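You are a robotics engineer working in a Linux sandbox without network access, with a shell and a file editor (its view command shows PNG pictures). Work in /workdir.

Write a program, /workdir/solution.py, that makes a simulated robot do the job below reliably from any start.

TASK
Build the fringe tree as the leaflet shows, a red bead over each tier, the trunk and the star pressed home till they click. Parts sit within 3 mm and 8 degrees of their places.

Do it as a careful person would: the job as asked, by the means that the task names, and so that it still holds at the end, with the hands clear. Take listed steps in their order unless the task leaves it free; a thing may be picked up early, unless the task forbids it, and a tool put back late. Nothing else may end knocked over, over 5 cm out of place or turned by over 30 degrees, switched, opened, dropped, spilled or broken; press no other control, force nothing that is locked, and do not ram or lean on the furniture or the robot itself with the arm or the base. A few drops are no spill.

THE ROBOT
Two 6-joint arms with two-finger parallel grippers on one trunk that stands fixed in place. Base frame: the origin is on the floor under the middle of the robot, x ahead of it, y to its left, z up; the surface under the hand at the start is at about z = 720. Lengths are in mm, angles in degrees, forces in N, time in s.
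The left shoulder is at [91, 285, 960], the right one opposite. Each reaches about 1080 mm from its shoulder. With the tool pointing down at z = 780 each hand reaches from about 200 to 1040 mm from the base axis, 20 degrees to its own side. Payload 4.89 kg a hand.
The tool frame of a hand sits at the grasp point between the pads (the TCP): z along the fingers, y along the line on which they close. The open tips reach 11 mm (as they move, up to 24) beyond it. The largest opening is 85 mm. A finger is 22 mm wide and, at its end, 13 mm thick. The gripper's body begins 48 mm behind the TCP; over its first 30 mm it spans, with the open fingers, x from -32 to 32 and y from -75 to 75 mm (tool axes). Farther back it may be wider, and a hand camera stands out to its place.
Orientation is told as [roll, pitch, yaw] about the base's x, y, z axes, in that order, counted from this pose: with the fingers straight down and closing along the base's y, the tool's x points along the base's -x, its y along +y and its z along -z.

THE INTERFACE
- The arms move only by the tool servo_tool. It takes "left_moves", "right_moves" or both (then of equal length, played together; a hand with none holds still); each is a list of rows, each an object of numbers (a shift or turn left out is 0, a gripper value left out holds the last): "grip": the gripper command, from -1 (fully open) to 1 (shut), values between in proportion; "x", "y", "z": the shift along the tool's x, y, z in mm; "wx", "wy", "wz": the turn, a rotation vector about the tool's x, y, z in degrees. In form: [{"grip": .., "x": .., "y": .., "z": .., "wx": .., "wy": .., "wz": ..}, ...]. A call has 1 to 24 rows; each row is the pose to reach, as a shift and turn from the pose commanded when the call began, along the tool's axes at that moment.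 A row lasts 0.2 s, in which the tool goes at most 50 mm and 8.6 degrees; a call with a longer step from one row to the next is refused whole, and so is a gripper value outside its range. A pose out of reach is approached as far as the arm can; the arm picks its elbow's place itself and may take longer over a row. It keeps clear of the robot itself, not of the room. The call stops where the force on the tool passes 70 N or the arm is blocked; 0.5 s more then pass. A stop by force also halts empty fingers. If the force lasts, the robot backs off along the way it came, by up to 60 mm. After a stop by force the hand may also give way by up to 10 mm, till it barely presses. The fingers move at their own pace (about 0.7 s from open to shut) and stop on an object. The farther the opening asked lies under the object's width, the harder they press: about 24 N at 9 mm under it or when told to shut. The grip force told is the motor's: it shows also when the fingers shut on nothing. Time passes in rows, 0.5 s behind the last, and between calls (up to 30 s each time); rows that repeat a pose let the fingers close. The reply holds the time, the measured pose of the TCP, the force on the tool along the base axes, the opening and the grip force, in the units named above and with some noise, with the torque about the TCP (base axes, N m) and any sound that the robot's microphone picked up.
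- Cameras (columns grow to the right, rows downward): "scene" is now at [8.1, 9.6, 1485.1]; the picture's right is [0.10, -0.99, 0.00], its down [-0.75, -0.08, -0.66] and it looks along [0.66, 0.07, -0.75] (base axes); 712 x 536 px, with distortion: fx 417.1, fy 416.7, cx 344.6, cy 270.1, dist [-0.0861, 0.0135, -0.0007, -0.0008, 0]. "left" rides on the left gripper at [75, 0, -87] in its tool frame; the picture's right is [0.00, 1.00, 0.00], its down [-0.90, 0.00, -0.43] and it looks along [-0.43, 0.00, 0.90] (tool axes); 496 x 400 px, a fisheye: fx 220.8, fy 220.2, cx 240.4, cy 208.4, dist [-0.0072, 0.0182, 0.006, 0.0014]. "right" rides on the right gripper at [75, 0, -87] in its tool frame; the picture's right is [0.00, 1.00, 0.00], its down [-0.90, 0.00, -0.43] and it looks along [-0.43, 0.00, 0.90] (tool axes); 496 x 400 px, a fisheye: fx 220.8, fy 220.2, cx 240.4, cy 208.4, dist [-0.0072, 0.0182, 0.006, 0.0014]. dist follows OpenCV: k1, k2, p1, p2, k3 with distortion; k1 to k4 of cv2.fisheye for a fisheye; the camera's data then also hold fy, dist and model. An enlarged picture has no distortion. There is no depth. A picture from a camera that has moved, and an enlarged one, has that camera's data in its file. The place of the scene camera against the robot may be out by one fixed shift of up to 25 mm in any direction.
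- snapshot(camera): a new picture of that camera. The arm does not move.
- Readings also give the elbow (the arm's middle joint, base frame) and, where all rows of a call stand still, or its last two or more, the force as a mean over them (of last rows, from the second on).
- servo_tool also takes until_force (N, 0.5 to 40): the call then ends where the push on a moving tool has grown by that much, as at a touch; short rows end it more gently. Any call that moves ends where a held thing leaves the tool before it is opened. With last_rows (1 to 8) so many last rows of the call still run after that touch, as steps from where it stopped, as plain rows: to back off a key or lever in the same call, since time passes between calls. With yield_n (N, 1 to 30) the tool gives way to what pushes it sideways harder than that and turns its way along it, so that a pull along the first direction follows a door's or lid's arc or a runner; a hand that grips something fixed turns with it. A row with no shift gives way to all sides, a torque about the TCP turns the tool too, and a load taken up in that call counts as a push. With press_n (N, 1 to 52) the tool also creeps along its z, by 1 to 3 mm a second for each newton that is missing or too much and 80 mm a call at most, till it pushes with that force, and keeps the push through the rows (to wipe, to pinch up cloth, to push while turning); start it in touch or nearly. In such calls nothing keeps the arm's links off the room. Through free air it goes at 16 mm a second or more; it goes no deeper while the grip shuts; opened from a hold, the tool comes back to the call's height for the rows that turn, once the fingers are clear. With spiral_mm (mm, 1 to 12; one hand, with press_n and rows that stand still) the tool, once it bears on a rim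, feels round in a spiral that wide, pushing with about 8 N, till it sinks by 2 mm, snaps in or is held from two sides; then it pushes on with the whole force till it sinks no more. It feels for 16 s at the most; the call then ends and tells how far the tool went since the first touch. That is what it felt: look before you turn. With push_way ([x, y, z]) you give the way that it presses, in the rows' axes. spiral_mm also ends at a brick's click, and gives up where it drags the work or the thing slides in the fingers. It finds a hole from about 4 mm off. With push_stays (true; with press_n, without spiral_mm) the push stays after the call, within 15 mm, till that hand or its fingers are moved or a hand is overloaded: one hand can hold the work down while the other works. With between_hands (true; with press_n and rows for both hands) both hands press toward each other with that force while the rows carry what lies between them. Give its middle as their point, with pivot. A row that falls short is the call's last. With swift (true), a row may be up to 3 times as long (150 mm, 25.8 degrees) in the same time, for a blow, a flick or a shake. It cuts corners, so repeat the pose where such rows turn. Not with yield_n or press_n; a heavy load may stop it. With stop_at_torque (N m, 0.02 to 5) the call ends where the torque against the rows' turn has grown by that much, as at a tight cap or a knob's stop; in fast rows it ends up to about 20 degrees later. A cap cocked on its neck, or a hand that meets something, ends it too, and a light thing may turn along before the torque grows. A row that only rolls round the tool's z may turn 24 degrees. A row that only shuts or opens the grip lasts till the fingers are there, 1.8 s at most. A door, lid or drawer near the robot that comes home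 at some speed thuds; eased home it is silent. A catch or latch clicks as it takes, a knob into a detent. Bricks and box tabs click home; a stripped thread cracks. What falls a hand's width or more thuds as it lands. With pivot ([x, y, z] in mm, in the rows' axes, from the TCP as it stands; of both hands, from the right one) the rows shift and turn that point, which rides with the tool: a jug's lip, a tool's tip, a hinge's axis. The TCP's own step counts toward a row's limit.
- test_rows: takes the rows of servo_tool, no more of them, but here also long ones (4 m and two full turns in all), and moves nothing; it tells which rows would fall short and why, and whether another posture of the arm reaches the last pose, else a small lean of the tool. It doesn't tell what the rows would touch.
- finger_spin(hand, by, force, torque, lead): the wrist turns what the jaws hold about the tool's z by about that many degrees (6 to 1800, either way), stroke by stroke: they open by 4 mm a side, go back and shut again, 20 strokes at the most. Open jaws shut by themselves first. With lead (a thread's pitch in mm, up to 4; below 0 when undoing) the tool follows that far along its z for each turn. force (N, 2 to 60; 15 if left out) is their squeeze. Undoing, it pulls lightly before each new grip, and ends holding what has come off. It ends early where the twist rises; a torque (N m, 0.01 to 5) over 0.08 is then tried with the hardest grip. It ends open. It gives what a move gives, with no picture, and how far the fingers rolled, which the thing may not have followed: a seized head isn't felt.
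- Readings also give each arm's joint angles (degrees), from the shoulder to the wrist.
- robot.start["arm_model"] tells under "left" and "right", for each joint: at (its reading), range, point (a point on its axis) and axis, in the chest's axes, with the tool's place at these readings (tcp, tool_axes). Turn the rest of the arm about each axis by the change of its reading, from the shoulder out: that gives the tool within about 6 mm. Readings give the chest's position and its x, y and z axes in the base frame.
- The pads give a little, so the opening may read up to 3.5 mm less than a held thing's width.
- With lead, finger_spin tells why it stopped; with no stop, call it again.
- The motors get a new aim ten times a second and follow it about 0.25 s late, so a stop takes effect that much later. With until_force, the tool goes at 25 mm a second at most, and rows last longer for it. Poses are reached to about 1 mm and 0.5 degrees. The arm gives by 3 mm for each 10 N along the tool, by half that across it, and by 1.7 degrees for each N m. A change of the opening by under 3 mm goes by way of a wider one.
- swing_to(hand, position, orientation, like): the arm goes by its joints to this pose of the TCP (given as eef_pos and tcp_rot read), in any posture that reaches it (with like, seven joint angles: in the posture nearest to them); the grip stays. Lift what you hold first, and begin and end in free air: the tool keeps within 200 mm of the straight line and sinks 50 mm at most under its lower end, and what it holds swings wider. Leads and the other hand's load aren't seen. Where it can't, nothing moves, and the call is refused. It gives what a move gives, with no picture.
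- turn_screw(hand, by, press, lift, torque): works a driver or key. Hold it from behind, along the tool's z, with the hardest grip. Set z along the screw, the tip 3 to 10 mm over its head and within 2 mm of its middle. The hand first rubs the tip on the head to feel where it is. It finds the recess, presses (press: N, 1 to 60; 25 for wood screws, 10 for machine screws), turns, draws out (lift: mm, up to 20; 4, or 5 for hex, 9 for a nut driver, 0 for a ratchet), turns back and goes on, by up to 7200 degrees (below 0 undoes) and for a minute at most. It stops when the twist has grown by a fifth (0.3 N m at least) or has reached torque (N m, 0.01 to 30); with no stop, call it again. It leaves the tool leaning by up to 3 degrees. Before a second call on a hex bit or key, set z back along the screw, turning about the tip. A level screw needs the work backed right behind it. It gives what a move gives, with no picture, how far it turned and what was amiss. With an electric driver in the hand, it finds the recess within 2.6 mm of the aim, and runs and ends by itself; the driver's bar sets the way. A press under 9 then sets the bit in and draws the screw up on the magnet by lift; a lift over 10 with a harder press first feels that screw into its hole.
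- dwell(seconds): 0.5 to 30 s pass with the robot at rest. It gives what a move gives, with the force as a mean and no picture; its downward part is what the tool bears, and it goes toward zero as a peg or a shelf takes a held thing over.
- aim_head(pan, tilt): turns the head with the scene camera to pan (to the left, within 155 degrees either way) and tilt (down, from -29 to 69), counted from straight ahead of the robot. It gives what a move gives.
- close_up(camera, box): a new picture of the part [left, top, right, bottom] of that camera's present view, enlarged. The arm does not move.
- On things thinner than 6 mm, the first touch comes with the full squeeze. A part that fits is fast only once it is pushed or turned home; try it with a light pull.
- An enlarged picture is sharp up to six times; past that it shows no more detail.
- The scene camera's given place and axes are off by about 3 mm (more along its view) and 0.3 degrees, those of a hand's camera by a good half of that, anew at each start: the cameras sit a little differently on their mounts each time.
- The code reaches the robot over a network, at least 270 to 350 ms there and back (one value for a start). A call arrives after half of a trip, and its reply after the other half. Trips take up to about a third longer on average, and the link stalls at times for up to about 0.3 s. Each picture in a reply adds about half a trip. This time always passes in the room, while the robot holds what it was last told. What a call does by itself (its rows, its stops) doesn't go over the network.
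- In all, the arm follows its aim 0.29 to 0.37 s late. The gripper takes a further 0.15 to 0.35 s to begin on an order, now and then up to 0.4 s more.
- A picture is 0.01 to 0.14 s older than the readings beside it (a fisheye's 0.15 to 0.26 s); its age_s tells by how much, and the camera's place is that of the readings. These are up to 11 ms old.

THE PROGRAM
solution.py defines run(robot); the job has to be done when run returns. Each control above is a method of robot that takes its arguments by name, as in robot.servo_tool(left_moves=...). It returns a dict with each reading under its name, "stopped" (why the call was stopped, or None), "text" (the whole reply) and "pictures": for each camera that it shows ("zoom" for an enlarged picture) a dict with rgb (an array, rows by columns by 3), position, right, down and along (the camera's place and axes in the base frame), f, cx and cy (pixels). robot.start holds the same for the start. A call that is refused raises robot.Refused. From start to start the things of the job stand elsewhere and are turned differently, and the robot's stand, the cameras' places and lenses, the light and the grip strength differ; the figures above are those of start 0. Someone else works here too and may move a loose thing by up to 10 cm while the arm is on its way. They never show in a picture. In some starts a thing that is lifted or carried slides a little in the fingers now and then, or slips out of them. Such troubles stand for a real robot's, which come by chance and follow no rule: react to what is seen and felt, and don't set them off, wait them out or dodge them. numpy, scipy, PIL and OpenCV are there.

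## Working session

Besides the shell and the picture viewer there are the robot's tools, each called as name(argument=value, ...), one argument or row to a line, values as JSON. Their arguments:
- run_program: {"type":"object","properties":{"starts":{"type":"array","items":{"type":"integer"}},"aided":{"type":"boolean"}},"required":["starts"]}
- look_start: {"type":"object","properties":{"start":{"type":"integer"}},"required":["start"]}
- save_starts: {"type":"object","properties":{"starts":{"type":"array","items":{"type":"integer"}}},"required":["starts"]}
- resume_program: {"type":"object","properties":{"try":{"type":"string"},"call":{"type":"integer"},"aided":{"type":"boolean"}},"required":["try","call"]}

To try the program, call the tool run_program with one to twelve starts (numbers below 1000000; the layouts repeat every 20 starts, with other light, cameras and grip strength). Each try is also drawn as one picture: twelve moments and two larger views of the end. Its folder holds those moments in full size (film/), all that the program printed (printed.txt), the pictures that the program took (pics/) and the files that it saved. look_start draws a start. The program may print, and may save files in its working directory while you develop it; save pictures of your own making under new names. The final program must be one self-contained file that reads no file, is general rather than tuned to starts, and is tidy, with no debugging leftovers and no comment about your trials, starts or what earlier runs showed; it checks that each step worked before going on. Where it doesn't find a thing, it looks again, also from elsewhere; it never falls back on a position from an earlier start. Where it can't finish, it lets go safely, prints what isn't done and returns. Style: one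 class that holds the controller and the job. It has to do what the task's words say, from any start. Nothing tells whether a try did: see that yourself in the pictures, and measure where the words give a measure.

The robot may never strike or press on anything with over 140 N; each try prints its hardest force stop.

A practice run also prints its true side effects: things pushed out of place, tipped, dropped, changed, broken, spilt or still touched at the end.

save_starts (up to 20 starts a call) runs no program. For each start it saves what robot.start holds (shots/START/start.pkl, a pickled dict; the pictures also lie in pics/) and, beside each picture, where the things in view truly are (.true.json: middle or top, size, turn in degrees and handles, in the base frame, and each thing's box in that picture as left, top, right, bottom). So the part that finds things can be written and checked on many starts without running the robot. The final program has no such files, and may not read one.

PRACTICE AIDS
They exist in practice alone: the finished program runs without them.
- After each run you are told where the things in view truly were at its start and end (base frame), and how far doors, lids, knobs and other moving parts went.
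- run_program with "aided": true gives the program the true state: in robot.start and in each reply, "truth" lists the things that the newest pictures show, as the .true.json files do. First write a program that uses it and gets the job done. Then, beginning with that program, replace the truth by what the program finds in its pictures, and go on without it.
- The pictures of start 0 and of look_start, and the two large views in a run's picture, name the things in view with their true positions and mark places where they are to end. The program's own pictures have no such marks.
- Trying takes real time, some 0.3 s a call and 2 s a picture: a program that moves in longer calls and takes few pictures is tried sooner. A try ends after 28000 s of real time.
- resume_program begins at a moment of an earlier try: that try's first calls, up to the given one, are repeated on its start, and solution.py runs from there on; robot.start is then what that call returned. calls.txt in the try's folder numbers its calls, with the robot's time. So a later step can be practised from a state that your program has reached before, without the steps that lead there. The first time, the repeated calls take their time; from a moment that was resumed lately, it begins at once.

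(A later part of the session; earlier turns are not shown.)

```bash
cd /workdir && sed -n 1,420p core.py
```

```text
"""Builds the fringe tree: trunk, five tiers with a bead over each, and the star.

The scene camera maps the table; a hand camera measures each part by fitting its
outline, on the table and again in the fingers. Parts are held with the hand
leaning, so that the trunk passes in front of the gripper while a part is led
all the way down to its seat.
"""
import collections
import itertools

import cv2
import numpy as np
from scipy import ndimage
from scipy.spatial.transform import Rotation

HANDS = {'left': 1, 'right': -1}
UP = np.array([0., 0., 1.])
LEVEL = np.eye(3)
TOOL_DOWN = np.diag([-1., 1., -1.])
CAMERA_PLACE = np.array([75., 0., -87.])
CAMERA_AXES = np.array([[0., 1., 0.], [-.9026, 0., -.4304], [-.4304, 0., .9026]])
SHUT = 0.
ATTEMPTS = 7
TALLEST = 270
GRID = (10, 10, 30)

# The kit, in mm. A part's origin is the lower end of its bore or foot.
TIERS = {'largest tier': (66., 48.), 'large tier': (57., 44.), 'medium tier': (48., 40.),
         'small tier': (39., 36.), 'smallest tier': (30., 33.)}
UPTURNED = {'fallen ' + name: size for name, size in TIERS.items()}
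HUB, BEAD = 12., 15.
STAND_TOP, HOLDER_TOP = 46., 30.
FOOT, COLLAR_TOP, SHOULDER, TRUNK = 24., 64., 201.5, 212.
ORDER = ['trunk', *itertools.chain(*((tier, 'bead') for tier in TIERS)), 'star']

# Colours as log(red / green), log(blue / green) against the table's grey.
COLOURS = {'red': (1.1, -.15), 'tan': (.25, -.35), 'green': (-.35, -.45), 'brown': (.45, -.45),
           'yellow': (.25, -1.2), 'plaster': (.04, -.08)}

# The hand as spheres (x, y, z, radius) in tool axes, without its fingertips and with a margin at its sides.
HAND_MARGIN = 12
HAND_BODY = np.array(
    [(0, side * y, z, r) for side in (-1, 1)
     for y, z, r in ((42, -20, 14), (70, -38, 17), (72, -62, 17), (68, -86, 17), (20, -35, 20), (20, -70, 27))]
    + [(0, 0, z, 40) for z in (-110, -150, -190)]
    + [(-40, 0, -98, 21), (-40, 0, -122, 21), (84, 0, -104, 23), (55, 0, -116, 10)], float)


def lathe(*profile):
    """Points on the rings (radius, z) of a convex turned body."""
    angle = np.linspace(0, 2 * np.pi, 60, endpoint=False)
    return np.vstack([np.column_stack([r * np.cos(angle), r * np.sin(angle), np.full(60, z)])
                      for r, z in profile])


def star_point(index):
    """The corners of one of the star's five points."""
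    angle = np.radians(72 * index + np.array([-36, 0, 36, 0]))
    radius = np.array([13.3, 28, 13.3, 0])
    return np.array([(r * np.sin(a), y, 31 + r * np.cos(a)) for r, a in zip(radius, angle) for y in (-6, 6)])


# A shape is a list of convex pieces (points, colour, 1 for a solid or -1 for a hole).
SHAPES = {
    'stand': [(lathe((56.2, 0)), 'plaster', 1)],
    'bead': [(lathe((7, 0), (9.2, 2.6), (10.1, 5.8), (10.1, 9.2), (9.2, 12.4), (7, BEAD)), 'red', 1),
             (lathe((4.55, BEAD - 1.1)), 'red', -1)],
    'trunk': [(lathe((4, 0), (5, 1), (5, FOOT)), 'brown', 1), (lathe((9, FOOT), (9, COLLAR_TOP)), 'brown', 1)]
    + [(lathe((4, low), (4, high)), 'brown', 1) for low, high in ((COLLAR_TOP, 140), (140, SHOULDER))]
    + [(lathe((2.5, SHOULDER), (2.5, TRUNK - 1.4), (1.3, TRUNK)), 'brown', 1)],
    'star': [(star_point(i), 'yellow', 1) for i in range(5)] + [(lathe((8, 0), (8, 11.5), (5, 17)), 'yellow', 1)],
    **{name: [(lathe((12.5, 2), (12.5, HUB - 1.4), (11.1, HUB)), 'tan', 1),
              (lathe((15, 0), (radius, HUB - height + 1)), 'green', 1)]
       for name, (radius, height) in TIERS.items()},
}
SHAPES['fallen bead'], SHAPES['fallen trunk'] = SHAPES['bead'], SHAPES['trunk']
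SHAPES['fallen star'] = [(points[:, [1, 0, 2]], colour, sign) for points, colour, sign in SHAPES['star']]
SHAPES.update({'fallen ' + name: [(lathe((10, -1)), 'tan', 1), *SHAPES[name][::-1]] for name in TIERS})

# For each part: its width between the pads, which close along its y, the lean of the fingers against its z,
# and the x and z of the pads' lower corner. An upturned tier is pinched at its rim, along the fringe.
GRASPS = {'bead': (20.5, 50, 0, 1.2), 'fallen bead': (20.5, 50, -5.5, -7.),
          'trunk': (8., 50, 0, COLLAR_TOP + 2.5), 'fallen trunk': (8., 75, .5, COLLAR_TOP + 4),
          'star': (12., 50, 0, 19.), 'fallen star': (53.3, 65, -3.5, 25.),
          **{name: (25., 50, 0, 3.2) for name in TIERS},
          **{name: (5., 90 + np.degrees(np.arctan2(height - HUB - 1, radius - 15)), -radius, HUB - height + 1)
             for name, (radius, height) in UPTURNED.items()}}

# The patch of colour that gives a kind of thing away: its ranges of red, of blue and of radius, its height on the
# thing and how far it is in front of the axis, how far it may be off that point, and the half size of the thing.
Patch = collections.namedtuple('Patch', 'reds blues radii height front reach half')
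PATCHES = {'stand': Patch((.25, .62), (-.8, -.1), (7, 26), -21, 57, 50, 120),
           'tier': Patch((-2, -.14), (-2, -.14), (8, 75), -12, 0, 35, 95),
           'bead': Patch((.62, 3), (-.45, 2), (5.5, 13), 7.5, 0, 10, 30),
           'star': Patch((0, .45), (-3, -.75), (4.5, 22), 31, 0, 15, 55),
           'trunk': Patch((.25, .62), (-.8, -.1), (5.5, 14), 44, 0, 25, 175)}

# How a thing may rest: standing, lying flat, or propped up on something.
# Each way gives the shape, its tilt, the height of its origin over the table and the spacing of the turns to try.
STANDING = [('stand', 0, STAND_TOP, 360), ('bead', 0, 0, 360), ('star', 0, HOLDER_TOP, 24),
            ('trunk', 0, HOLDER_TOP - FOOT, 360), *((name, 0, TIERS[name][1] - HUB, 360) for name in TIERS)]
LYING = [('fallen bead', 90, 10.1, 24), ('fallen trunk', 92, 11, 5), ('fallen star', 92, 8, 12), ('star', 0, 0, 24)]
PROPPED = [('star', 4, HOLDER_TOP + 3, 12), ('star', 72, 13, 12),
           ('fallen star', 92, HOLDER_TOP + 8, 12), ('fallen star', 60, 8, 12),
           ('fallen trunk', 66, 4, 5), ('fallen trunk', 78, 5, 5), ('fallen trunk', 100, 38, 5),
           *((name, 20, TIERS[name][1] - HUB + 20, 45) for name in TIERS),
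           *((name, tilt, HUB + 3, spacing) for name in UPTURNED
             for tilt, spacing in ((180, 360), (155, 45), (140, 30), (122, 20)))]


def kind(name):
    return name.split()[-1]


def upright(name):
    return name.removeprefix('fallen ')


def other_than(hand):
    return next(name for name in HANDS if name != hand)


def least_width(name):
    """The least opening at which the fingers may still hold a part."""
    return (BEAD if name == 'fallen bead' else GRASPS[name][0]) - 4.5


def stack_top(parts):
    """The height on the trunk up to which some parts fill it."""
    return COLLAR_TOP + sum({'tier': HUB, 'bead': BEAD}.get(kind(name), 0) for name in parts)


def treetop(parts, low=0.):
    """The shape of the bare end of the trunk and of the last part on it, down to a height."""
    top = stack_top(parts)
    pieces = [SHAPES['trunk'][-1], (lathe((4, max(top - 1, low)), (4, SHOULDER)), 'brown', 1)]
    if top > max(low + 25, COLLAR_TOP):
        points, colour, _ = SHAPES[parts[-1]][0]
        pieces.append((points + UP * (top - points[:, 2].max()), colour, 1))
    return pieces


def unit(vector):
    return vector / np.linalg.norm(vector, axis=-1, keepdims=True)


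def turned(vector):
    """The rotation matrix of a rotation vector in degrees."""
    return Rotation.from_rotvec(vector, degrees=True).as_matrix()


def turn_of(matrix):
    return Rotation.from_matrix(matrix).as_rotvec(degrees=True)


def leaning(azimuth, lean):
    """Tool axes with the fingers leaning toward the azimuth and the camera on top."""
    return turned(UP * azimuth) @ turned([0, -lean, 0]) @ np.diag([1., -1., -1.])


def fingertip(opening):
    """How far the fingers reach beyond the tool's point at an opening."""
    return np.sqrt(57.15 ** 2 - (opening / 2 - 5.1) ** 2) - 32.9


def azimuth_of(axes):
    return np.degrees(np.arctan2(axes[0, 1], -axes[1, 1]))


class FringeTree:
    """The controller and the job."""

    def __init__(self, robot):
        self.robot = robot
        self.state = dict(robot.start)
        self.lenses = dict(robot.start['pictures'])
        self.arms = {hand: self.measure_arm(robot.start['arm_model'][hand]) for hand in HANDS}
        self.mount_error = {camera: np.zeros(6) for camera in self.lenses}
        self.grey = {camera: self.grey_of(view) for camera, view in self.lenses.items()}
        self.table = 720.
        self.things = []
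        self.holder = []
        self.free = True
        self.unknown = None
        self.room = None
        self.stand = None
        self.calibrated = False
        self.done = []
        self.attempts = 0
        self.grasps_tried = []
        self.hand = 'right'
        self.held = None
        self.source = None
        self.shifting = False
        self.clicked = False

    # ------------------------------------------------------------------ motion

    def call(self, control, **arguments):
        reply = getattr(self.robot, control)(**arguments)
        self.state.update(reply)
        self.clicked |= 'snap' in reply['text'] or 'click' in reply['text']
        return reply

    def pose(self, hand=None):
        hand = hand or self.hand
        axes = Rotation.from_euler('xyz', self.state[hand + '_tcp_rot'], degrees=True).as_matrix() @ TOOL_DOWN
        return np.array(self.state[hand + '_eef_pos'], float), axes

    def opening(self):
        return self.state[self.hand + '_gripper_width']

    def rows_for(self, poses, opening=None):
        origin, axes = self.pose()
        rows = []
        for place, aim in poses:
            values = np.r_[axes.T @ (place - origin), turn_of(axes.T @ aim)]
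            rows.append(dict(zip(('x', 'y', 'z', 'wx', 'wy', 'wz'), map(float, values))))
            if opening is not None:
                rows[-1]['grip'] = float(np.clip(1 - opening / 42.5, -1, 1))
        return rows

    def play(self, poses, opening=None, **options):
        """Runs through the poses, a row each; tells whether the arm was stopped on the way."""
        calls = int(np.ceil(len(poses) / 22))
        for indices in np.array_split(np.arange(len(poses)), calls):
            rows = self.rows_for([poses[i] for i in indices], opening)
            stopped = self.call('servo_tool', **{self.hand + '_moves': rows}, **options)['stopped']
            if self.held and self.opening() < least_width(self.held[0]):
                name, self.held = self.held[0], None
                raise RuntimeError('the %s slipped out of the fingers' % name)
            if stopped:
                return True
        return False

    @staticmethod
    def line(start, end, speed):
        """Poses a row apart on the straight way between two poses."""
        turn = turn_of(start[1].T @ end[1])
        count = int(np.ceil(max(np.linalg.norm(end[0] - start[0]) * 5 / speed, np.linalg.norm(turn) / 7, 1e-3)))
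        return [(start[0] + (end[0] - start[0]) * t, start[1] @ turned(turn * t))
                for t in np.arange(1, count + 1) / count]

    def move(self, place, axes=None, speed=120., opening=None, **options):
        """A straight move that comes to rest; tells whether it was stopped."""
        start = self.pose()
        poses = self.line(start, (place, start[1] if axes is None else axes), speed)
        return self.play(poses + poses[-1:], opening, **options)

    def settle(self, place, axes, tolerance=.7):
        """Corrects what is left of the arm's error after a move."""
        for _ in range(3):
            now = self.pose()[0]
            if np.linalg.norm((place - now) * [1, 1, .5]) < tolerance:
                break
            self.move(now + (place - now) * .6, axes, 40)

    def set_opening(self, opening):
        self.play([self.pose()], opening)

    def swing(self, start, end, speed):
        """Poses that take the wrist round the shoulder without winding it past its stop."""
        arm = self.arms[self.hand]
        wrists = [place - axes[:, 2] * arm['hand'] - arm['base'] for place, axes in (start, end)]
        polar = np.array([(np.hypot(*wrist[:2]), np.arctan2(wrist[1], wrist[0])) for wrist in wrists])
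        spin = self.winding(self.hand, *end) - self.winding(self.hand, *start)
        rest = turn_of(start[1].T @ turned(-UP * spin) @ end[1])

        def at(t):
            axes = turned(UP * spin * t) @ start[1] @ turned(rest * t)
            radius, angle = polar[0] + (polar[1] - polar[0]) * t
            place = arm['base'] + radius * np.array([np.cos(angle), np.sin(angle), 0]) + axes[:, 2] * arm['hand']
            place[2] = start[0][2] + (end[0][2] - start[0][2]) * t
            return place, axes

        longest = np.linalg.norm(np.diff([at(t)[0] for t in np.linspace(0, 1, 11)], axis=0), axis=1).max() * 10
        count = int(np.ceil(max(longest * 5 / speed, np.hypot(spin, np.linalg.norm(rest)) / 7.5, 1e-3)))
        return [at(t) for t in np.arange(1, count + 1) / count]

    def above(self, pose, rise):
        """A pose lifted, and drawn in toward the shoulder as far as the arm's reach demands."""
        place = pose[0] + UP * rise
        inward = unit((self.arms[self.hand]['base'] - place) * [1, 1, 0])
        options = [place + inward * pull for pull in np.arange(0, rise + 1, 20)]
        return max(options, key=lambda option: min(.1, self.skeleton(self.hand, option, pose[1])[1])), pose[1]

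    def route(self, place, axes, speed):
        """The lowest way up, over and down to a pose that keeps clear of everything."""
        start, end = self.pose(), (place, axes)

        def clear(poses, margin):
            return all(self.clearance(self.hand, *pose) > margin for pose in poses)

        def tops(pose):
            margin = min(25, self.clearance(self.hand, *pose)) - 4
            lifted = [(rise, self.above(pose, rise)) for rise in range(0, 450, 45)]
            return [(rise, top, self.clearance(self.hand, *top)) for rise, top in lifted
                    if clear(self.line(pose, top, 200), margin)]

        pairs = sorted(itertools.product(tops(start), tops(end)), key=lambda pair: pair[0][0] + pair[1][0])
        for wanted in (28, 14):
            for (rise, first, gap), (_, last, other_gap) in pairs:
                if min(gap, other_gap) > wanted and clear(self.swing(first, last, 200), wanted - 3):
                    return (self.line(start, first, speed) * (rise > 0) + self.swing(first, last, speed)
                            + self.line(last, end, speed))
        raise RuntimeError('there is no free way for the %s arm' % self.hand)

    def travel(self, place, axes, opening=None):
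        poses = self.route(place, axes, 130 if self.held else 210)
        if self.play(poses + poses[-1:], opening) or np.linalg.norm(self.pose()[0] - place) > 10:
            raise RuntimeError('the %s arm was stopped on its way' % self.hand)

    def park(self):
        """Takes the working arm up and aside, out of the scene camera's view of the table."""
        side = HANDS[self.hand]
        place = self.arms[self.hand]['base'] + [540, side * 150, 240]
        if np.linalg.norm(self.pose()[0] - place) > 15:
            self.travel(place, leaning(180 + side * 100, 0))

    def use(self, hand):
        if hand != self.hand:
            self.park()
            self.hand = hand

    # ------------------------------------------------------------------ reach and clearance

    def measure_arm(self, model):
        point, axis = np.array(model['point']), np.array(model['axis'])
        along = point - np.outer((point - point[0]) @ axis[1], axis[1])
        wrist = point[6] + axis[6] * ((point[5] - point[6]) @ axis[6])
        return {'base': point[0] + self.state['chest position'],
                'upper': np.linalg.norm(along[3] - along[1]), 'fore': np.linalg.norm(along[4] - along[3]),
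                'offset': abs((point[5] - point[0]) @ axis[1]), 'link': np.linalg.norm(wrist - point[5]),
                'hand': np.linalg.norm(wrist - model['tcp'])}

    def heading(self, hand, wrist):
        offset = min(1, self.arms[hand]['offset'] / np.hypot(*wrist[:2]))
        return np.arctan2(wrist[1], wrist[0]) + HANDS[hand] * np.arcsin(offset)

    def winding(self, hand, place, axes):
        """The tool's azimuth, counted within the one full turn that the wrist allows."""
        arm = self.arms[hand]
        heading = np.degrees(self.heading(hand, place - axes[:, 2] * arm['hand'] - arm['base']))
        return heading + (azimuth_of(axes) - heading) % 360

    def skeleton(self, hand, place, axes):
        """The hand and arm as spheres, and the ease of the posture: 1 at best, under 0 out of reach."""
        arm = self.arms[hand]
        wrist = place - axes[:, 2] * arm['hand']
        heading = self.heading(hand, wrist - arm['base'])
        across = np.array([-np.sin(heading), np.cos(heading), 0])
        link = unit(np.cross(axes[:, 2], across))
        middle = wrist - link * arm['link']
        outer = middle + across * HANDS[hand] * arm['offset']
        span = np.linalg.norm(outer - arm['base'])
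        out = (outer - arm['base']) / span
        foot = np.clip((span ** 2 + arm['upper'] ** 2 - arm['fore'] ** 2) / (2 * span), -arm['upper'], arm['upper'])
        elbow = arm['base'] + out * foot + np.cross(out, across) * np.sqrt(arm['upper'] ** 2 - foot ** 2)
        inward = -across * HANDS[hand] * arm['offset']
        bones = [(wrist + axes[:, 2] * 40, wrist - axes[:, 2] * 20, 3), (wrist, middle - link * 20, 4),
                 (middle, outer - inward * .15, 5), (outer, elbow, 10), (elbow + inward, arm['base'] + inward, 6)]
        spheres = [np.column_stack([place + HAND_BODY[:, :3] @ axes.T, HAND_BODY[:, 3]])]
        spheres += [np.column_stack([np.linspace(a, b, n), np.full(n, 45)]) for a, b, n in bones]
        wind = abs((azimuth_of(axes) - np.degrees(heading) + 180) % 360 - 180)
        ahead = (outer - arm['base']) @ np.cross(across, UP)
        ease = min(1, (arm['upper'] + arm['fore'] - 12 - span) / 60, (ahead - 130) / 120, (wind - 12) / 15)
        return np.vstack(spheres), ease

    def posts(self, things):
        """The tree and some loose parts as upright cylinders (x, y, radius, top)."""
        found = []
        if self.stand is not None:
            top = stack_top(self.done)
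            rings = [(63, FOOT)] + [(9, TRUNK)] * bool(self.done) + [(28, SHOULDER + 59)] * ('star' in self.done)
            rings += [(67, min(top, COLLAR_TOP + 15)), (45, top)] * (top > COLLAR_TOP)
            found += [(*self.stand[:2], radius, self.on_trunk(height)[2]) for radius, height in rings]
        for thing in things:
            found += self.bulk(thing['name'], thing['place'], thing['axes'])
        return found

    def holder_posts(self):
        return [(*place[:2], 43, self.table + HOLDER_TOP + 10) for place in self.holder]

    @staticmethod
    def bulk(name, place, axes):
        """A part as a few upright cylinders."""
        if kind(name) == 'tier':
            radius, height = TIERS[upright(name)]
            rings = [(radius, HUB - height * .7), (radius * .65, HUB - height * .45), (radius * .35 + 5, HUB)]
        else:
            rings = {'bead': [(11, BEAD)], 'star': [(28, 40), (10, 59)],
                     'trunk': [(9, z) for z in np.linspace(0, TRUNK, 13)]}[kind(name)]
        slant = np.hypot(*axes[2, :2])
        return [(*(place + axes[:, 2] * z)[:2], r, place[2] + axes[2, 2] * z + r * slant) for r, z in rings]

    def clearance(self, hand, place, axes, target=None):
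        """The least gap in mm between the arm, with its load, and the table, the things and the other arm.

        With a target, the fingers are at work on it or on the tree, and don't count.
        """
        spheres, ease = self.skeleton(hand, place, axes)
        if ease < 0:
            return -100.
        spheres = spheres[:-6]
        if target is None:
            tips = [(0, y, 10, 18) for y in (-1, 1) * np.array(self.state[hand + '_gripper_width'] / 2)]
            tips += self.load_spheres() if hand == self.hand else []
            tips = np.array(tips, float)
            spheres = np.vstack([np.column_stack([place + tips[:, :3] @ axes.T, tips[:, 3]]), spheres])
        body = [(0, 0, 140, 1700)] + [(*arm['base'][:2], 90, arm['base'][2]) for arm in self.arms.values()]
        others = [thing for thing in self.things if thing is not target]
        posts = np.array(body + self.holder_posts() + self.posts(others), float)
        aside = np.linalg.norm(spheres[:, None, :2] - posts[:, :2], axis=2) - posts[:, 2]
        gaps = np.hypot(aside.clip(0), (spheres[:, None, 2] - posts[:, 3]).clip(0)).min(axis=1)
        beside = self.skeleton(other_than(hand), *self.pose(other_than(hand)))[0]
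        apart = (np.linalg.norm(spheres[:, None, :3] - beside[:, :3], axis=2) - beside[:, 3]).min(axis=1) - 25
        gaps = np.minimum.reduce([gaps, apart, spheres[:, 2] - self.table + 10, self.gap_to_unknown(spheres)])
        return float((gaps - spheres[:, 3]).min())

    def load_spheres(self):
```

```bash
cd /workdir && sed -n 420,900p core.py
```

```text
    def load_spheres(self):
        if not self.held:
            return []
        name, place, axes = self.held
        if kind(name) == 'tier':
            radius, height = TIERS[upright(name)]
            points = [(*point, 12) for point in lathe((radius - 10, HUB - height + 10))[::6]]
        else:
            points = {'bead': [(0, 0, 7, 12)], 'star': [(0, 0, 28, 30)],
                      'trunk': [(0, 0, z, 12) for z in np.linspace(5, TRUNK, 8)]}[kind(name)]
        return [(*(place + axes @ point[:3]), point[3]) for point in points]

    def gap_to_unknown(self, spheres):
        """The gap to whatever else may stand on the table; before the first look, that is all of the table."""
        if self.unknown is None:
            return (spheres[:, 2] - self.table - TALLEST).clip(0) + 15
        cells = (spheres[:, :3] - [0, -1000, self.table]) / GRID
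        return ndimage.map_coordinates(self.unknown, cells.T, order=1, mode='nearest') + 8

    # ------------------------------------------------------------------ pictures

    @staticmethod
    def tones(view, blur=.7):
        """A picture as two log colour ratios and log brightness."""
        level = np.log(cv2.GaussianBlur(view['rgb'].astype(np.float32), (0, 0), blur) + 6)
        return np.dstack([level[..., 0] - level[..., 1], level[..., 2] - level[..., 1], level.mean(axis=2)])

    def grey_of(self, view):
        tones = self.tones(view)
        height, width = tones.shape[:2]
        fisheye = view.get('model') == 'fisheye'
        rows = slice(height // 8, height // 2) if fisheye else slice(height // 2, height * 3 // 4)
        return np.r_[np.median(tones[rows, width // 4:width * 3 // 4, :2].reshape(-1, 2), axis=0), 0]

    def prepared(self, picture, camera):
        """A picture with its camera's pose corrected and its colours set against the table."""
        error = self.mount_error[camera]
        axes = np.array([picture['right'], picture['down'], picture['along']], float)
        shift = error[:3] if camera == 'scene' else axes.T @ error[:3]
        hand = (*self.pose(), self.opening())
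        return dict(picture, place=picture['position'] + shift, axes=turned(error[3:]).T @ axes, hand=hand,
                    camera=camera, tones=(self.tones(picture) - self.grey[camera]).astype(np.float32), unlike={})

    def snapshot(self, camera):
        self.lenses[camera] = self.call('snapshot', camera=camera)['pictures'][camera]
        return self.prepared(self.lenses[camera], camera)

    def zoom(self, camera, point, half):
        """An enlarged picture of what lies within half mm of a point."""
        lens = self.lenses[camera]
        if camera == 'scene':
            view = self.prepared(lens, camera)
        else:
            place, axes = self.pose(camera)
            view = dict(lens, place=place + axes @ CAMERA_PLACE, axes=CAMERA_AXES @ axes.T)
        height, width = lens['rgb'].shape[:2]
        middle = self.project(view, point[None])[0]
        size = np.clip(lens['f'] * np.arctan2(half, np.linalg.norm(point - view['place'])), height / 12, height * .3)
        size = np.array([size * width / height, size])
        middle = np.clip(middle, size, [width, height] - size)
        box = [int(value) for value in np.r_[middle - size, middle + size]]
        return self.prepared(self.call('close_up', camera=camera, box=box)['pictures']['zoom'], camera)

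    @staticmethod
    def project(view, points):
        local = (points - view['place']) @ view['axes'].T
        flat = local[:, :2] / np.maximum(local[:, 2:], 1e-3)
        radius = np.linalg.norm(flat, axis=1, keepdims=True) + 1e-9
        if view.get('model') == 'fisheye':
            angle = np.arctan(radius)
            flat = flat * angle / radius * np.polyval([*view['dist'][::-1], 1], angle ** 2)
        elif view.get('dist') is not None:
            flat = flat * np.polyval([view['dist'][1], view['dist'][0], 1], radius ** 2)
        return flat * [view['f'], view.get('fy', view['f'])] + [view['cx'], view['cy']]

    @staticmethod
    def ground(view, pixels, height):
        """Where the rays through some pixels meet a level plane."""
        lens = np.array([[view['f'], 0, view['cx']], [0, view.get('fy', view['f']), view['cy']], [0, 0, 1]])
        undo = cv2.fisheye.undistortPoints if view.get('model') == 'fisheye' else cv2.undistortPoints
        flat = undo(np.array(pixels, float).reshape(-1, 1, 2), lens, np.array(view.get('dist', [0.] * 4), float))
        rays = np.column_stack([flat[:, 0], np.ones(len(flat))]) @ view['axes']
        return view['place'] + rays * (height - view['place'][2]) / np.minimum(rays[:, 2:], -1e-3)

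    # ------------------------------------------------------------------ fitting outlines

    @staticmethod
    def in_sight(view, points):
        """Which points a camera sees past the working hand."""
        place, axes, opening = view['hand']
        eye, rays = (view['place'] - place) @ axes, (points - view['place']) @ axes + 1e-9
        tip, half = fingertip(opening), opening / 2
        boxes = np.array([[(-12, half - 1, tip - 39), (12, half + 16, tip + 1)],
                          [(-20, half, -75), (20, half + 24, tip - 40)],
                          [(-8, half, -75), (8, half + 55, tip - 55)], [(-30, -1, -150), (30, 40, -47)]])
        depths = (np.vstack([boxes, boxes * [1, -1, 1]])[:, :, None] - eye) / rays
        return (depths.min(axis=1).max(axis=2) > depths.max(axis=1).min(axis=2).clip(max=1)).all(axis=0)

    def outline(self, view, shape, place, axes, span=(-999, 999)):
        """Samples of a part's outline: points of the part, outward normals in the picture, colours."""
        pieces = []
        for points, colour, sign in shape:
            world = place + points @ axes.T
            depth = (world - view['place']) @ view['axes'][2]
            facing = (view['place'] - world[0]) @ axes[:, 2] > .3 * depth[0]
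            if depth.min() > 12 and (sign > 0 or facing):
                pixels = self.project(view, world)
                order = cv2.convexHull(pixels.astype(np.float32), returnPoints=False).ravel()
                pieces.append((points[order], pixels[order], depth[order], colour, sign))
        samples = [(np.zeros((0, 3)), np.zeros((0, 2)), np.zeros(0, str))]
        for index, (points, pixels, depth, colour, sign) in enumerate(pieces):
            sides = np.roll(pixels, -1, axis=0) - pixels
            lengths = np.linalg.norm(sides, axis=1) + 1e-9
            ends = np.cumsum(lengths)
            marks = np.linspace(0, ends[-1], int(np.clip(ends[-1] / 4, 16, 110)), endpoint=False)
            side = np.searchsorted(ends, marks, 'right')
            after = (side + 1) % len(points)
            share = 1 - (ends[side] - marks) / lengths[side]
            spots = pixels[side] + sides[side] * share[:, None]
            share = share * depth[side] / (share * depth[side] + (1 - share) * depth[after])
            on_part = points[side] + (points[after] - points[side]) * share[:, None]
            normals = sign * sides[side][:, ::-1] * [1, -1] / lengths[side, None]
            keep = (spots > 5).all(axis=1) & (spots < np.array(view['rgb'].shape[1::-1]) - 6).all(axis=1)
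            keep &= (on_part[:, 2] >= span[0]) & (on_part[:, 2] <= span[1])
            keep &= self.in_sight(view, place + on_part @ axes.T)
            for other, (_, cover, _, shade, solid) in enumerate(pieces):
                if other != index and sign > 0 and solid > 0 and (shade == colour or other < index):
                    edges = np.roll(cover, -1, axis=0) - cover
                    to = (spots + normals * 1.5)[:, None] - cover
                    keep &= (edges[:, 0] * to[..., 1] - edges[:, 1] * to[..., 0] < 0).any(axis=1)
            samples.append((on_part[keep], normals[keep], np.full(keep.sum(), colour)))
        return [np.concatenate(column) for column in zip(*samples)]

    @staticmethod
    def sample(image, pixels):
        pixels = pixels.astype(np.float32)
        return cv2.remap(image, pixels[..., 0], pixels[..., 1], cv2.INTER_LINEAR, borderMode=cv2.BORDER_REPLICATE)

    @staticmethod
    def unlike(tones, colour):
        """How far tones are from a colour, pale or deep: 0 if they match it, 1 if they are something else."""
        strength = np.hypot(*colour[:2])
        depth = np.clip(tones[..., :2] @ colour[:2] / (strength ** 2 + 1e-6), .75, 1.3)
        distance = np.linalg.norm(tones[..., :2] - depth[..., None] * colour[:2], axis=-1)
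        if len(colour) > 2:
            distance = np.hypot(distance, max(.4 - .45 * strength, 0) * (tones[..., 2] - colour[2]))
        return np.minimum(distance / (.2 + .2 * strength), 1).astype(np.float32)

    def best_shift(self, view, spots, normals, colours, reach):
        """The shift in the picture, within reach pixels, that lays an outline best on its colours; and its score."""
        step = max(1.5, reach / 45)
        line = np.arange(-int(reach / step), int(reach / step) + 1) * step
        shifts = np.stack(np.meshgrid(line, line), axis=-1).reshape(-1, 1, 2)
        score = -np.linalg.norm(shifts[:, 0], axis=1) / reach * .05
        for colour in set(colours):
            if colour not in view['unlike']:
                view['unlike'][colour] = self.unlike(view['tones'], np.array(COLOURS[colour]))
            chosen = np.flatnonzero(colours == colour)[::max(1, len(spots) // 120)]
            outside, inside = (self.sample(view['unlike'][colour], shifts + spots[chosen] + normals[chosen] * depth)
                               for depth in (step + 1, -step - 1))
            score += (outside - inside - .3 * inside).mean(axis=1) / len(set(colours))
        return shifts[score.argmax(), 0], score.max()

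    def edges(self, view, spots, normals, colours, reach):
        """How far along each normal the part's edge lies, and whether there is one."""
        steps = np.arange(-reach - 4, reach + 4.1, .5)
        pixels = spots[:, None] + normals[:, None] * steps[:, None]
        tones = self.sample(view['tones'], pixels)
        foreign = np.zeros(tones.shape[:2], np.float32)
        for colour in set(colours):
            chosen = colours == colour
            inner = tones[chosen][:, (steps > -5) & (steps < -1)].reshape(-1, 3)
            like = self.unlike(inner, np.array(COLOURS[colour])) < .8
            shade = np.median(inner[like], axis=0) if like.mean() > .15 else np.array(COLOURS[colour])
            foreign[chosen] = self.unlike(tones[chosen], shade)
        smooth = ndimage.uniform_filter1d(foreign, 5, axis=1)
        rise = smooth[:, 8:] - smooth[:, :-8]
        at = (rise[:, 4:-4] - .15 * np.abs(steps[8:-8]) / reach).argmax(axis=1) + 8
        rows = np.arange(len(spots))
        found = (rise[rows, at - 4] > .2) & (smooth[rows, at - 6] < .65)
        rgb = self.sample(view['rgb'].astype(np.float32), pixels)[rows[:, None], at[:, None] + np.arange(-6, 7)]
        slope = np.diff((rgb * (rgb[:, -1:] - rgb[:, :1])).sum(axis=2), axis=1).clip(0) ** 2 + 1e-9
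        return steps[at] + (slope * np.arange(-2.75, 3, .5)).sum(axis=1) / slope.sum(axis=1), found

    def fit(self, view, shape, place, axes, slack, reach, span=(-999, 999)):
        """Fits a shape to its outline in a picture, starting within reach mm of it.

        The slack tells how far the part may be from the guess along and about its own axes.
        Two more unknowns let the outlines of wood and of fringe look a little fat or lean.
        Returns the place, the axes and the share of the outline that was confirmed,
        less a penalty for a fringe that is too wide or too narrow.
        """
        slack = np.r_[slack, .12, 1.5]
        change = np.zeros(8)

        def posed(values):
            return place + axes @ values[:3], axes @ turned(values[3:6])

        def pixels(points, values):
            origin, frame = posed(values)
            return self.project(view, origin + points @ frame.T)

        for stage, width in enumerate((0, 10, 6, 4, 3, 3)):
            points, normals, colours = self.outline(view, shape, *posed(change), span)
            if len(points) < 8:
                return place, axes, 0.
            fringe = colours == 'green'
            scale = view['f'] / np.linalg.norm(place + axes @ points.mean(axis=0) - view['place'])
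            spots = pixels(points, change)
            slopes = np.column_stack([((pixels(points, change + step) - spots) * normals).sum(axis=1) / .01
                                      for step in np.eye(8)[:6] * .01] + [scale * ~fringe, scale * fringe])
            spots = spots + normals * (slopes[:, 6:] @ change[6:])[:, None]
            noise = np.hypot(.5, scale * np.where(fringe, 1., .1))
            if stage == 0:
                offsets = normals @ self.best_shift(view, spots, normals, colours, max(reach * scale, 3))[0]
                found = np.ones(len(points), bool)
                slopes[:, 3:] = 0
                noise = noise + 2
            else:
                offsets, found = self.edges(view, spots, normals, colours, width * np.clip(scale / 2, .4, 1))
            step = np.zeros(8)
            for spread in (width + 2, width / 2 + 1, 2, 1.5) if stage else (1e3,):
                weight = found / noise ** 2 / (1 + ((offsets - slopes @ step) / (spread * noise)) ** 2) ** 2
                weight = weight / max(1, len(points) / 20)
                step = np.linalg.solve(slopes.T @ (slopes * weight[:, None]) + np.diag(slack ** -2),
                                       slopes.T @ (weight * offsets) - change / slack ** 2)
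            change = change + step
        near = found & (np.abs(offsets) < 2.5 * noise)
        share = np.mean([near[colours == colour].mean() for colour in set(colours)])
        return (*posed(change), float(share - .1 * max(change[7], -2.6 - change[7], 0)))

    def sharpest(self, view, shape, place, span):
        """The place close by, at the same height, that lays an outline on the steepest steps away from its shade."""
        points, normals, _ = self.outline(view, shape, place, LEVEL, span)
        rgb = view['rgb'].astype(np.float32)
        shade = np.median(self.sample(rgb, (self.project(view, place + points) - normals * 4)[None])[0], axis=0)
        foreign = np.linalg.norm(rgb - shade, axis=2)
        places = place + [(x, y, 0) for x, y in itertools.product(np.arange(-3.6, 3.7, .15), repeat=2)]
        spots = self.project(view, (places[:, None] + points).reshape(-1, 3)).reshape(len(places), -1, 2)
        steps = self.sample(foreign, spots + normals * 1.5) - self.sample(foreign, spots - normals * 1.5)
        return places[(np.sign(steps) * np.sqrt(np.abs(steps))).sum(axis=1).argmax()]

    # ------------------------------------------------------------------ the table

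    def bare_table(self, view):
        """The mask of the smooth grey surface."""
        tones = cv2.GaussianBlur(view['tones'], (0, 0), .7)
        centre = np.zeros(tones.shape[:2], np.uint8)
        corners = np.array([[x, y, self.table] for x, y in ((330, -300), (330, 300), (700, 300), (700, -300))])
        centre = cv2.fillConvexPoly(centre, self.project(view, corners).astype(np.int32), 1) > 0
        level = tones[..., 2] - np.median(tones[..., 2][centre])
        slope = np.hypot(cv2.Sobel(level, cv2.CV_32F, 1, 0), cv2.Sobel(level, cv2.CV_32F, 0, 1)) / 8
        smooth = (slope < .03) & (np.linalg.norm(tones[..., :2], axis=2) < .18) & (level < .5)
        labels = ndimage.label(ndimage.binary_opening(smooth, np.ones((3, 3))))[0]
        counts = np.bincount(labels[centre], minlength=2)
        counts[0] = 0
        return np.isin(labels, np.flatnonzero(counts > .1 * counts.max()))

    def covered(self, view, posts, margin):
        """The mask of what some upright cylinders hide."""
        mask = np.zeros(view['rgb'].shape[:2], np.uint8)
        for x, y, radius, top in posts:
            points = lathe((radius + margin, self.table), (radius + margin, top + margin / 2)) + [x, y, 0]
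            cv2.fillConvexPoly(mask, cv2.convexHull(self.project(view, points).astype(np.int32)), 1)
        return mask > 0

    def upper_arms(self, view):
        """The mask of the robot's upper arms, which are as grey as the table."""
        mask = np.zeros(view['rgb'].shape[:2], np.uint8)
        for hand in HANDS:
            points = self.skeleton(hand, *self.pose(hand))[0][-5:, None, :3] + lathe((50, 0))
            cv2.fillConvexPoly(mask, cv2.convexHull(self.project(view, np.vstack(points)).astype(np.int32)), 1)
        return mask > 0

    def explained(self, view, sort):
        """The mask of the tree and of the known things of a kind; a hand camera tells a bead from the pot."""
        posts = self.posts([thing for thing in self.things if kind(thing['name']) == sort])
        if sort == 'bead' and view['camera'] != 'scene':
            posts = [post for post in posts if post[2] < 20]
        return self.covered(view, posts, 3)

    def patches(self, view, table, sort):
        """The pixels at the middle of unexplained patches of a kind's colour, those amid bare table first."""
        reds, blues, radii = PATCHES[sort][:3]
        red, blue = view['tones'][..., 0], view['tones'][..., 1]
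        mask = (red > reds[0]) & (red < reds[1]) & (blue > blues[0]) & (blue < blues[1])
        bridge = cv2.getStructuringElement(cv2.MORPH_ELLIPSE, (25, 25) if sort == 'tier' else (3, 3))
        mask = cv2.morphologyEx((mask & ~self.explained(view, sort)).astype(np.uint8), cv2.MORPH_CLOSE, bridge)
        depth = ndimage.gaussian_filter(ndimage.distance_transform_edt(mask), .5)
        rows, columns = np.nonzero((depth == ndimage.maximum_filter(depth, 7)) & (depth > 1))
        taken, found = [], []
        for radius, x, y in sorted(zip(depth[rows, columns], columns, rows), reverse=True):
            if any(np.hypot(x - u, y - v) < 1.5 * size + 4 for u, v, size in taken):
                continue
            taken.append((x, y, radius))
            point = self.ground(view, [(x, y)], self.table + 15)[0]
            pixel = np.linalg.norm(point - view['place']) / view['f']
            around = int(radius + 45 / pixel)
            window = table[:, max(x - around, 0):x + around]
            free = window[max(y - around, 0):y + around].mean() * window[y + 3:y + 2 * around].any()
            if radii[0] < radius * pixel < radii[1] and 150 < point[0] < 1080 and abs(point[1]) < 800 and free > .03:
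                found.append((free, (x, y)))
        return [pixel for _, pixel in sorted(found, reverse=True)]

    def measure(self, view, thing, reach, span=(-999, 999)):
        """Fits a loose thing with the freedom that its way of resting leaves it; returns the confirmed share."""
        name, play = thing['name'], reach / 2 if thing['propped'] else .2
        spin = 15 if kind(name) == 'star' else .01
        if name in UPTURNED:
            slack = (20, 20, 20, 15, 15, spin)
        elif name.startswith('fallen'):
            slack = (play, 40, 40, 20, play, min(play, spin))
        else:
            slack = (40, 40, 20 if name == 'stand' else play, play, play, spin)
        thing['place'], thing['axes'], share = self.fit(view, SHAPES[name], thing['place'], thing['axes'], slack,
                                                        reach, span)
        if name in UPTURNED:
            thing['place'] = self.ground(view, self.project(view, thing['place'][None]), self.table + HUB + 3)[0]
        return share

    def guesses(self, view, point, ways):
        """The few poses of a thing in line with a point whose outlines match an enlarged picture best."""
        pixel, ranked = self.project(view, point[None]), []
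        for name, tilt, height, spacing in ways:
            middle, reach = PATCHES[kind(name)].height, PATCHES[kind(name)].reach
            for azimuth in range(0, 360, spacing):
                axes = turned(UP * azimuth) @ turned([0, tilt, 0])
                place = self.ground(view, pixel, self.table + height + axes[2, 2] * middle)[0] - axes[:, 2] * middle
                points, normals, colours = self.outline(view, SHAPES[name], place, axes)
                if len(points) > 15:
                    spots = self.project(view, place + points @ axes.T)
                    pixels = reach * view['f'] / np.linalg.norm(point - view['place'])
                    score = self.best_shift(view, spots, normals, colours, pixels)[1]
                    ranked.append((score, {'name': name, 'place': place, 'axes': axes}))
        return [thing for _, thing in sorted(ranked, key=lambda entry: -entry[0])[:5]]

    def recognise(self, view, point, names):
        """Which of some things, all of one kind, is at a point and how it rests there; None if it is none of them."""
        best, wanted, reach = None, .55, PATCHES[kind(names[0])].reach
        for ways, doubt in ((STANDING, 0), (LYING, .09), (PROPPED, .16)):
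            for thing in self.guesses(view, point, [way for way in ways if upright(way[0]) in names]):
                thing['propped'] = ways is PROPPED
                share = self.measure(view, thing, reach, (FOOT if thing['name'] == 'trunk' else -999, 999))
                lowest = min((points @ thing['axes'][2]).min() for points, _, _ in SHAPES[thing['name']])
                if share - doubt > wanted and thing['place'][2] + lowest > self.table - 12:
                    best, wanted = thing, share - doubt
            if wanted + doubt > .85:
                break
        return best

    def missing(self, sort):
        """The parts of a kind that are neither on the tree, nor in the hand, nor on the map."""
        if sort == 'stand':
            return ['stand'] * (self.stand is None)
        names = [name for name in ORDER[len(self.done) + bool(self.held):] if kind(name) == sort]
        return [name for name in dict.fromkeys(names) if names.count(name) > len(self.loose(name))]

    def read_table(self, view, table):
        """Adds to the map those missing things that a picture shows; from afar, each bead counts as standing."""
        for sort, patch in PATCHES.items():
            for pixel in self.patches(view, table, sort):
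                if self.missing(sort) and not self.explained(view, sort)[pixel[::-1]]:
                    point = self.ground(view, [pixel], self.table + 25)[0]
                    point += unit((point - view['place']) * [1, 1, 0]) * patch.front
                    near = self.zoom(view['camera'], point, patch.half)
                    thing = self.recognise(near, point, self.missing(sort))
                    if thing and thing['name'] == 'fallen bead':
                        middle = thing['place'] + thing['axes'][:, 2] * BEAD / 2
                        thing.update(name='bead', place=middle - UP * 10, axes=LEVEL)
                    if thing and sort == 'stand':
                        self.stand = thing['place']
                    elif thing:
                        self.things.append(thing)
        self.follow_holder()

    def follow_holder(self):
        """Places the holder by the trunk and the star, for as long as they stand in it."""
        places = {thing['name']: thing['place'] for thing in self.things}
        if 'star' not in places or self.source and kind(self.source['name']) == 'star':
            return
        if 'trunk' in places:
            self.holder = np.linspace(places['trunk'], places['star'], 3)
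        elif len(self.holder):
            self.holder = self.holder + places['star'] - self.holder[-1]

    def still_there(self, view, table, thing):
        """Whether a thing's place is taken or hidden, rather than bare."""
        points = np.vstack([(points + points.mean(axis=0)) / 2 for points, _, _ in SHAPES[thing['name']]])
        pixels = self.project(view, thing['place'] + points @ thing['axes'].T)
        return self.sample(table.astype(np.uint8), pixels[None]).mean() < .2

    def survey(self):
        """Brings the map of the table up to date, with both arms out of the way."""
        self.park()
        view = self.snapshot('scene')
        table = self.bare_table(view) & ~self.upper_arms(view)
        self.things = [thing for thing in self.things if self.still_there(view, table, thing)]
        self.read_table(view, table)
        self.map_unknown(view, table)

    def search(self, name):
        """Looks from above, with the hand cameras, for a part that the scene camera does not show."""
        for hand, (x, y) in itertools.product(HANDS, ((720, 130), (420, 400))):
            if not self.loose(name):
                self.use(hand)
                side = HANDS[hand]
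                self.travel(np.array([x, side * y, self.table + 340]), leaning(180 + side * 100, 25), opening=85)
                view = self.snapshot(hand)
                self.read_table(view, self.bare_table(view))
        if not self.loose(name):
            raise RuntimeError('no %s is to be seen' % name)

    def map_unknown(self, view, table):
        """Keeps, on a grid, the distance to whatever is neither bare table nor a part of the kit.

        Such a thing is taken to be as tall as it can be without hiding table that is in view, and to stay
        where the tree has come to hide it. A second grid keeps how much bare table there is round each spot.
        """
        x, y, z = np.mgrid[0:1300:GRID[0], -1000:1000:GRID[1], 0:2 * TALLEST:GRID[2]]
        points = np.column_stack([x.ravel(), y.ravel(), self.table + (z.ravel() - GRID[2]).clip(0)])
        pixels = self.project(view, points).reshape(len(x), -1, 2)
        masks = (table, self.covered(view, self.holder_posts() + self.posts(self.things), 18),
                 self.covered(view, self.posts([]), 18))
        bare, kit, tree = (self.sample(mask.astype(np.uint8), pixels).reshape(x.shape) > 0 for mask in masks)
        free = self.free = (bare | kit & (~tree | self.free))[..., :1]
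        past_edge = (np.cumsum(free, axis=1) == 0) & (y < 0) & free.any(axis=1, keepdims=True)
        taken = ndimage.binary_opening(~free & ~past_edge & (x > 400), np.ones((4, 4, 1)))
        taken = ndimage.binary_dilation(taken, np.ones((3, 3, 1)), 2, ~bare)
        taken &= (np.cumsum(bare, axis=2) == 0) & (z <= TALLEST)
        self.unknown = ndimage.distance_transform_edt(~taken & (x <= 1150), sampling=GRID)
        self.room = ndimage.distance_transform_edt(bare[..., 0], sampling=GRID[:2])

    def loose(self, name):
        return [thing for thing in self.things if thing['name'] in (name, 'fallen ' + name)]

    def find_tree(self):
        """Checks with the scene camera that the tree stands where it did, and follows it if it was moved."""
        points, colour, _ = SHAPES[ORDER[1]][1] if len(self.done) > 1 else SHAPES['stand'][0]
        shape = treetop(self.done) if self.done else []
        shape.append((points + UP * (COLLAR_TOP if len(self.done) > 1 else FOOT), colour, 1))
        foot, best, wanted = self.on_trunk(0), None, .5
        for reach in (8, 115):
            view = self.zoom('scene', self.on_trunk(100), 125 + reach)
            place, _, share = self.fit(view, shape, foot, LEVEL, (60, 60, .01, .01, .01, .01), reach)
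            if share > wanted:
                best, wanted = place, share + .1
            if share > .65:
                break
        if best is not None and np.linalg.norm(best - foot) > 6:
            self.stand = best + UP * FOOT

    # ------------------------------------------------------------------ calibration

    def calibrate(self, hand):
        """Finds how a hand camera sits on its mount, by measuring the stand from several sides."""
        self.use(hand)
        stand = self.stand

        def stance(azimuth, lean, distance, ahead=0.):
            axes = leaning(azimuth, lean)
            return stand - axes @ (CAMERA_PLACE + distance * (CAMERA_AXES[2] - ahead * CAMERA_AXES[1])), axes

        heading = np.degrees(self.heading(hand, stand - self.arms[hand]['base']))
        side = -HANDS[hand]
        readings = []
        for turn, lean, distance, ahead in ((50, 50, 330, .3), (50, 50, 190, 0), (110, 0, 200, .15), (190, 25, 190, 0)):
            options = [stance(heading + side * (turn + extra), lean, distance + further, ahead)
                       for further in (0, 60, 130) for extra in (0, -20, 20, 40, 60)]
            options = [pose for pose in options if self.clearance(hand, *pose) > 25]
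            if options:
                self.travel(*options[0], opening=85)
                view = self.zoom(hand, stand, 70 if readings else 100)
                stand = self.sight_stand(view, stand)
                readings.append((view, stand))
        if len(readings) < 3:
            raise RuntimeError('the %s arm cannot look round the stand' % hand)
        rows, values = [np.diag([1e-3] * 3 + [1 / 3] * 3 + [1 / .25] * 3 + [1 / .003])], [np.zeros(10)]
        for view, place in readings:
            ray = place - view['place']
            weight = (np.eye(3) - .8 * np.outer(unit(ray), unit(ray))) / .15
            turning = np.radians(np.cross(view['axes'], ray)).T
```

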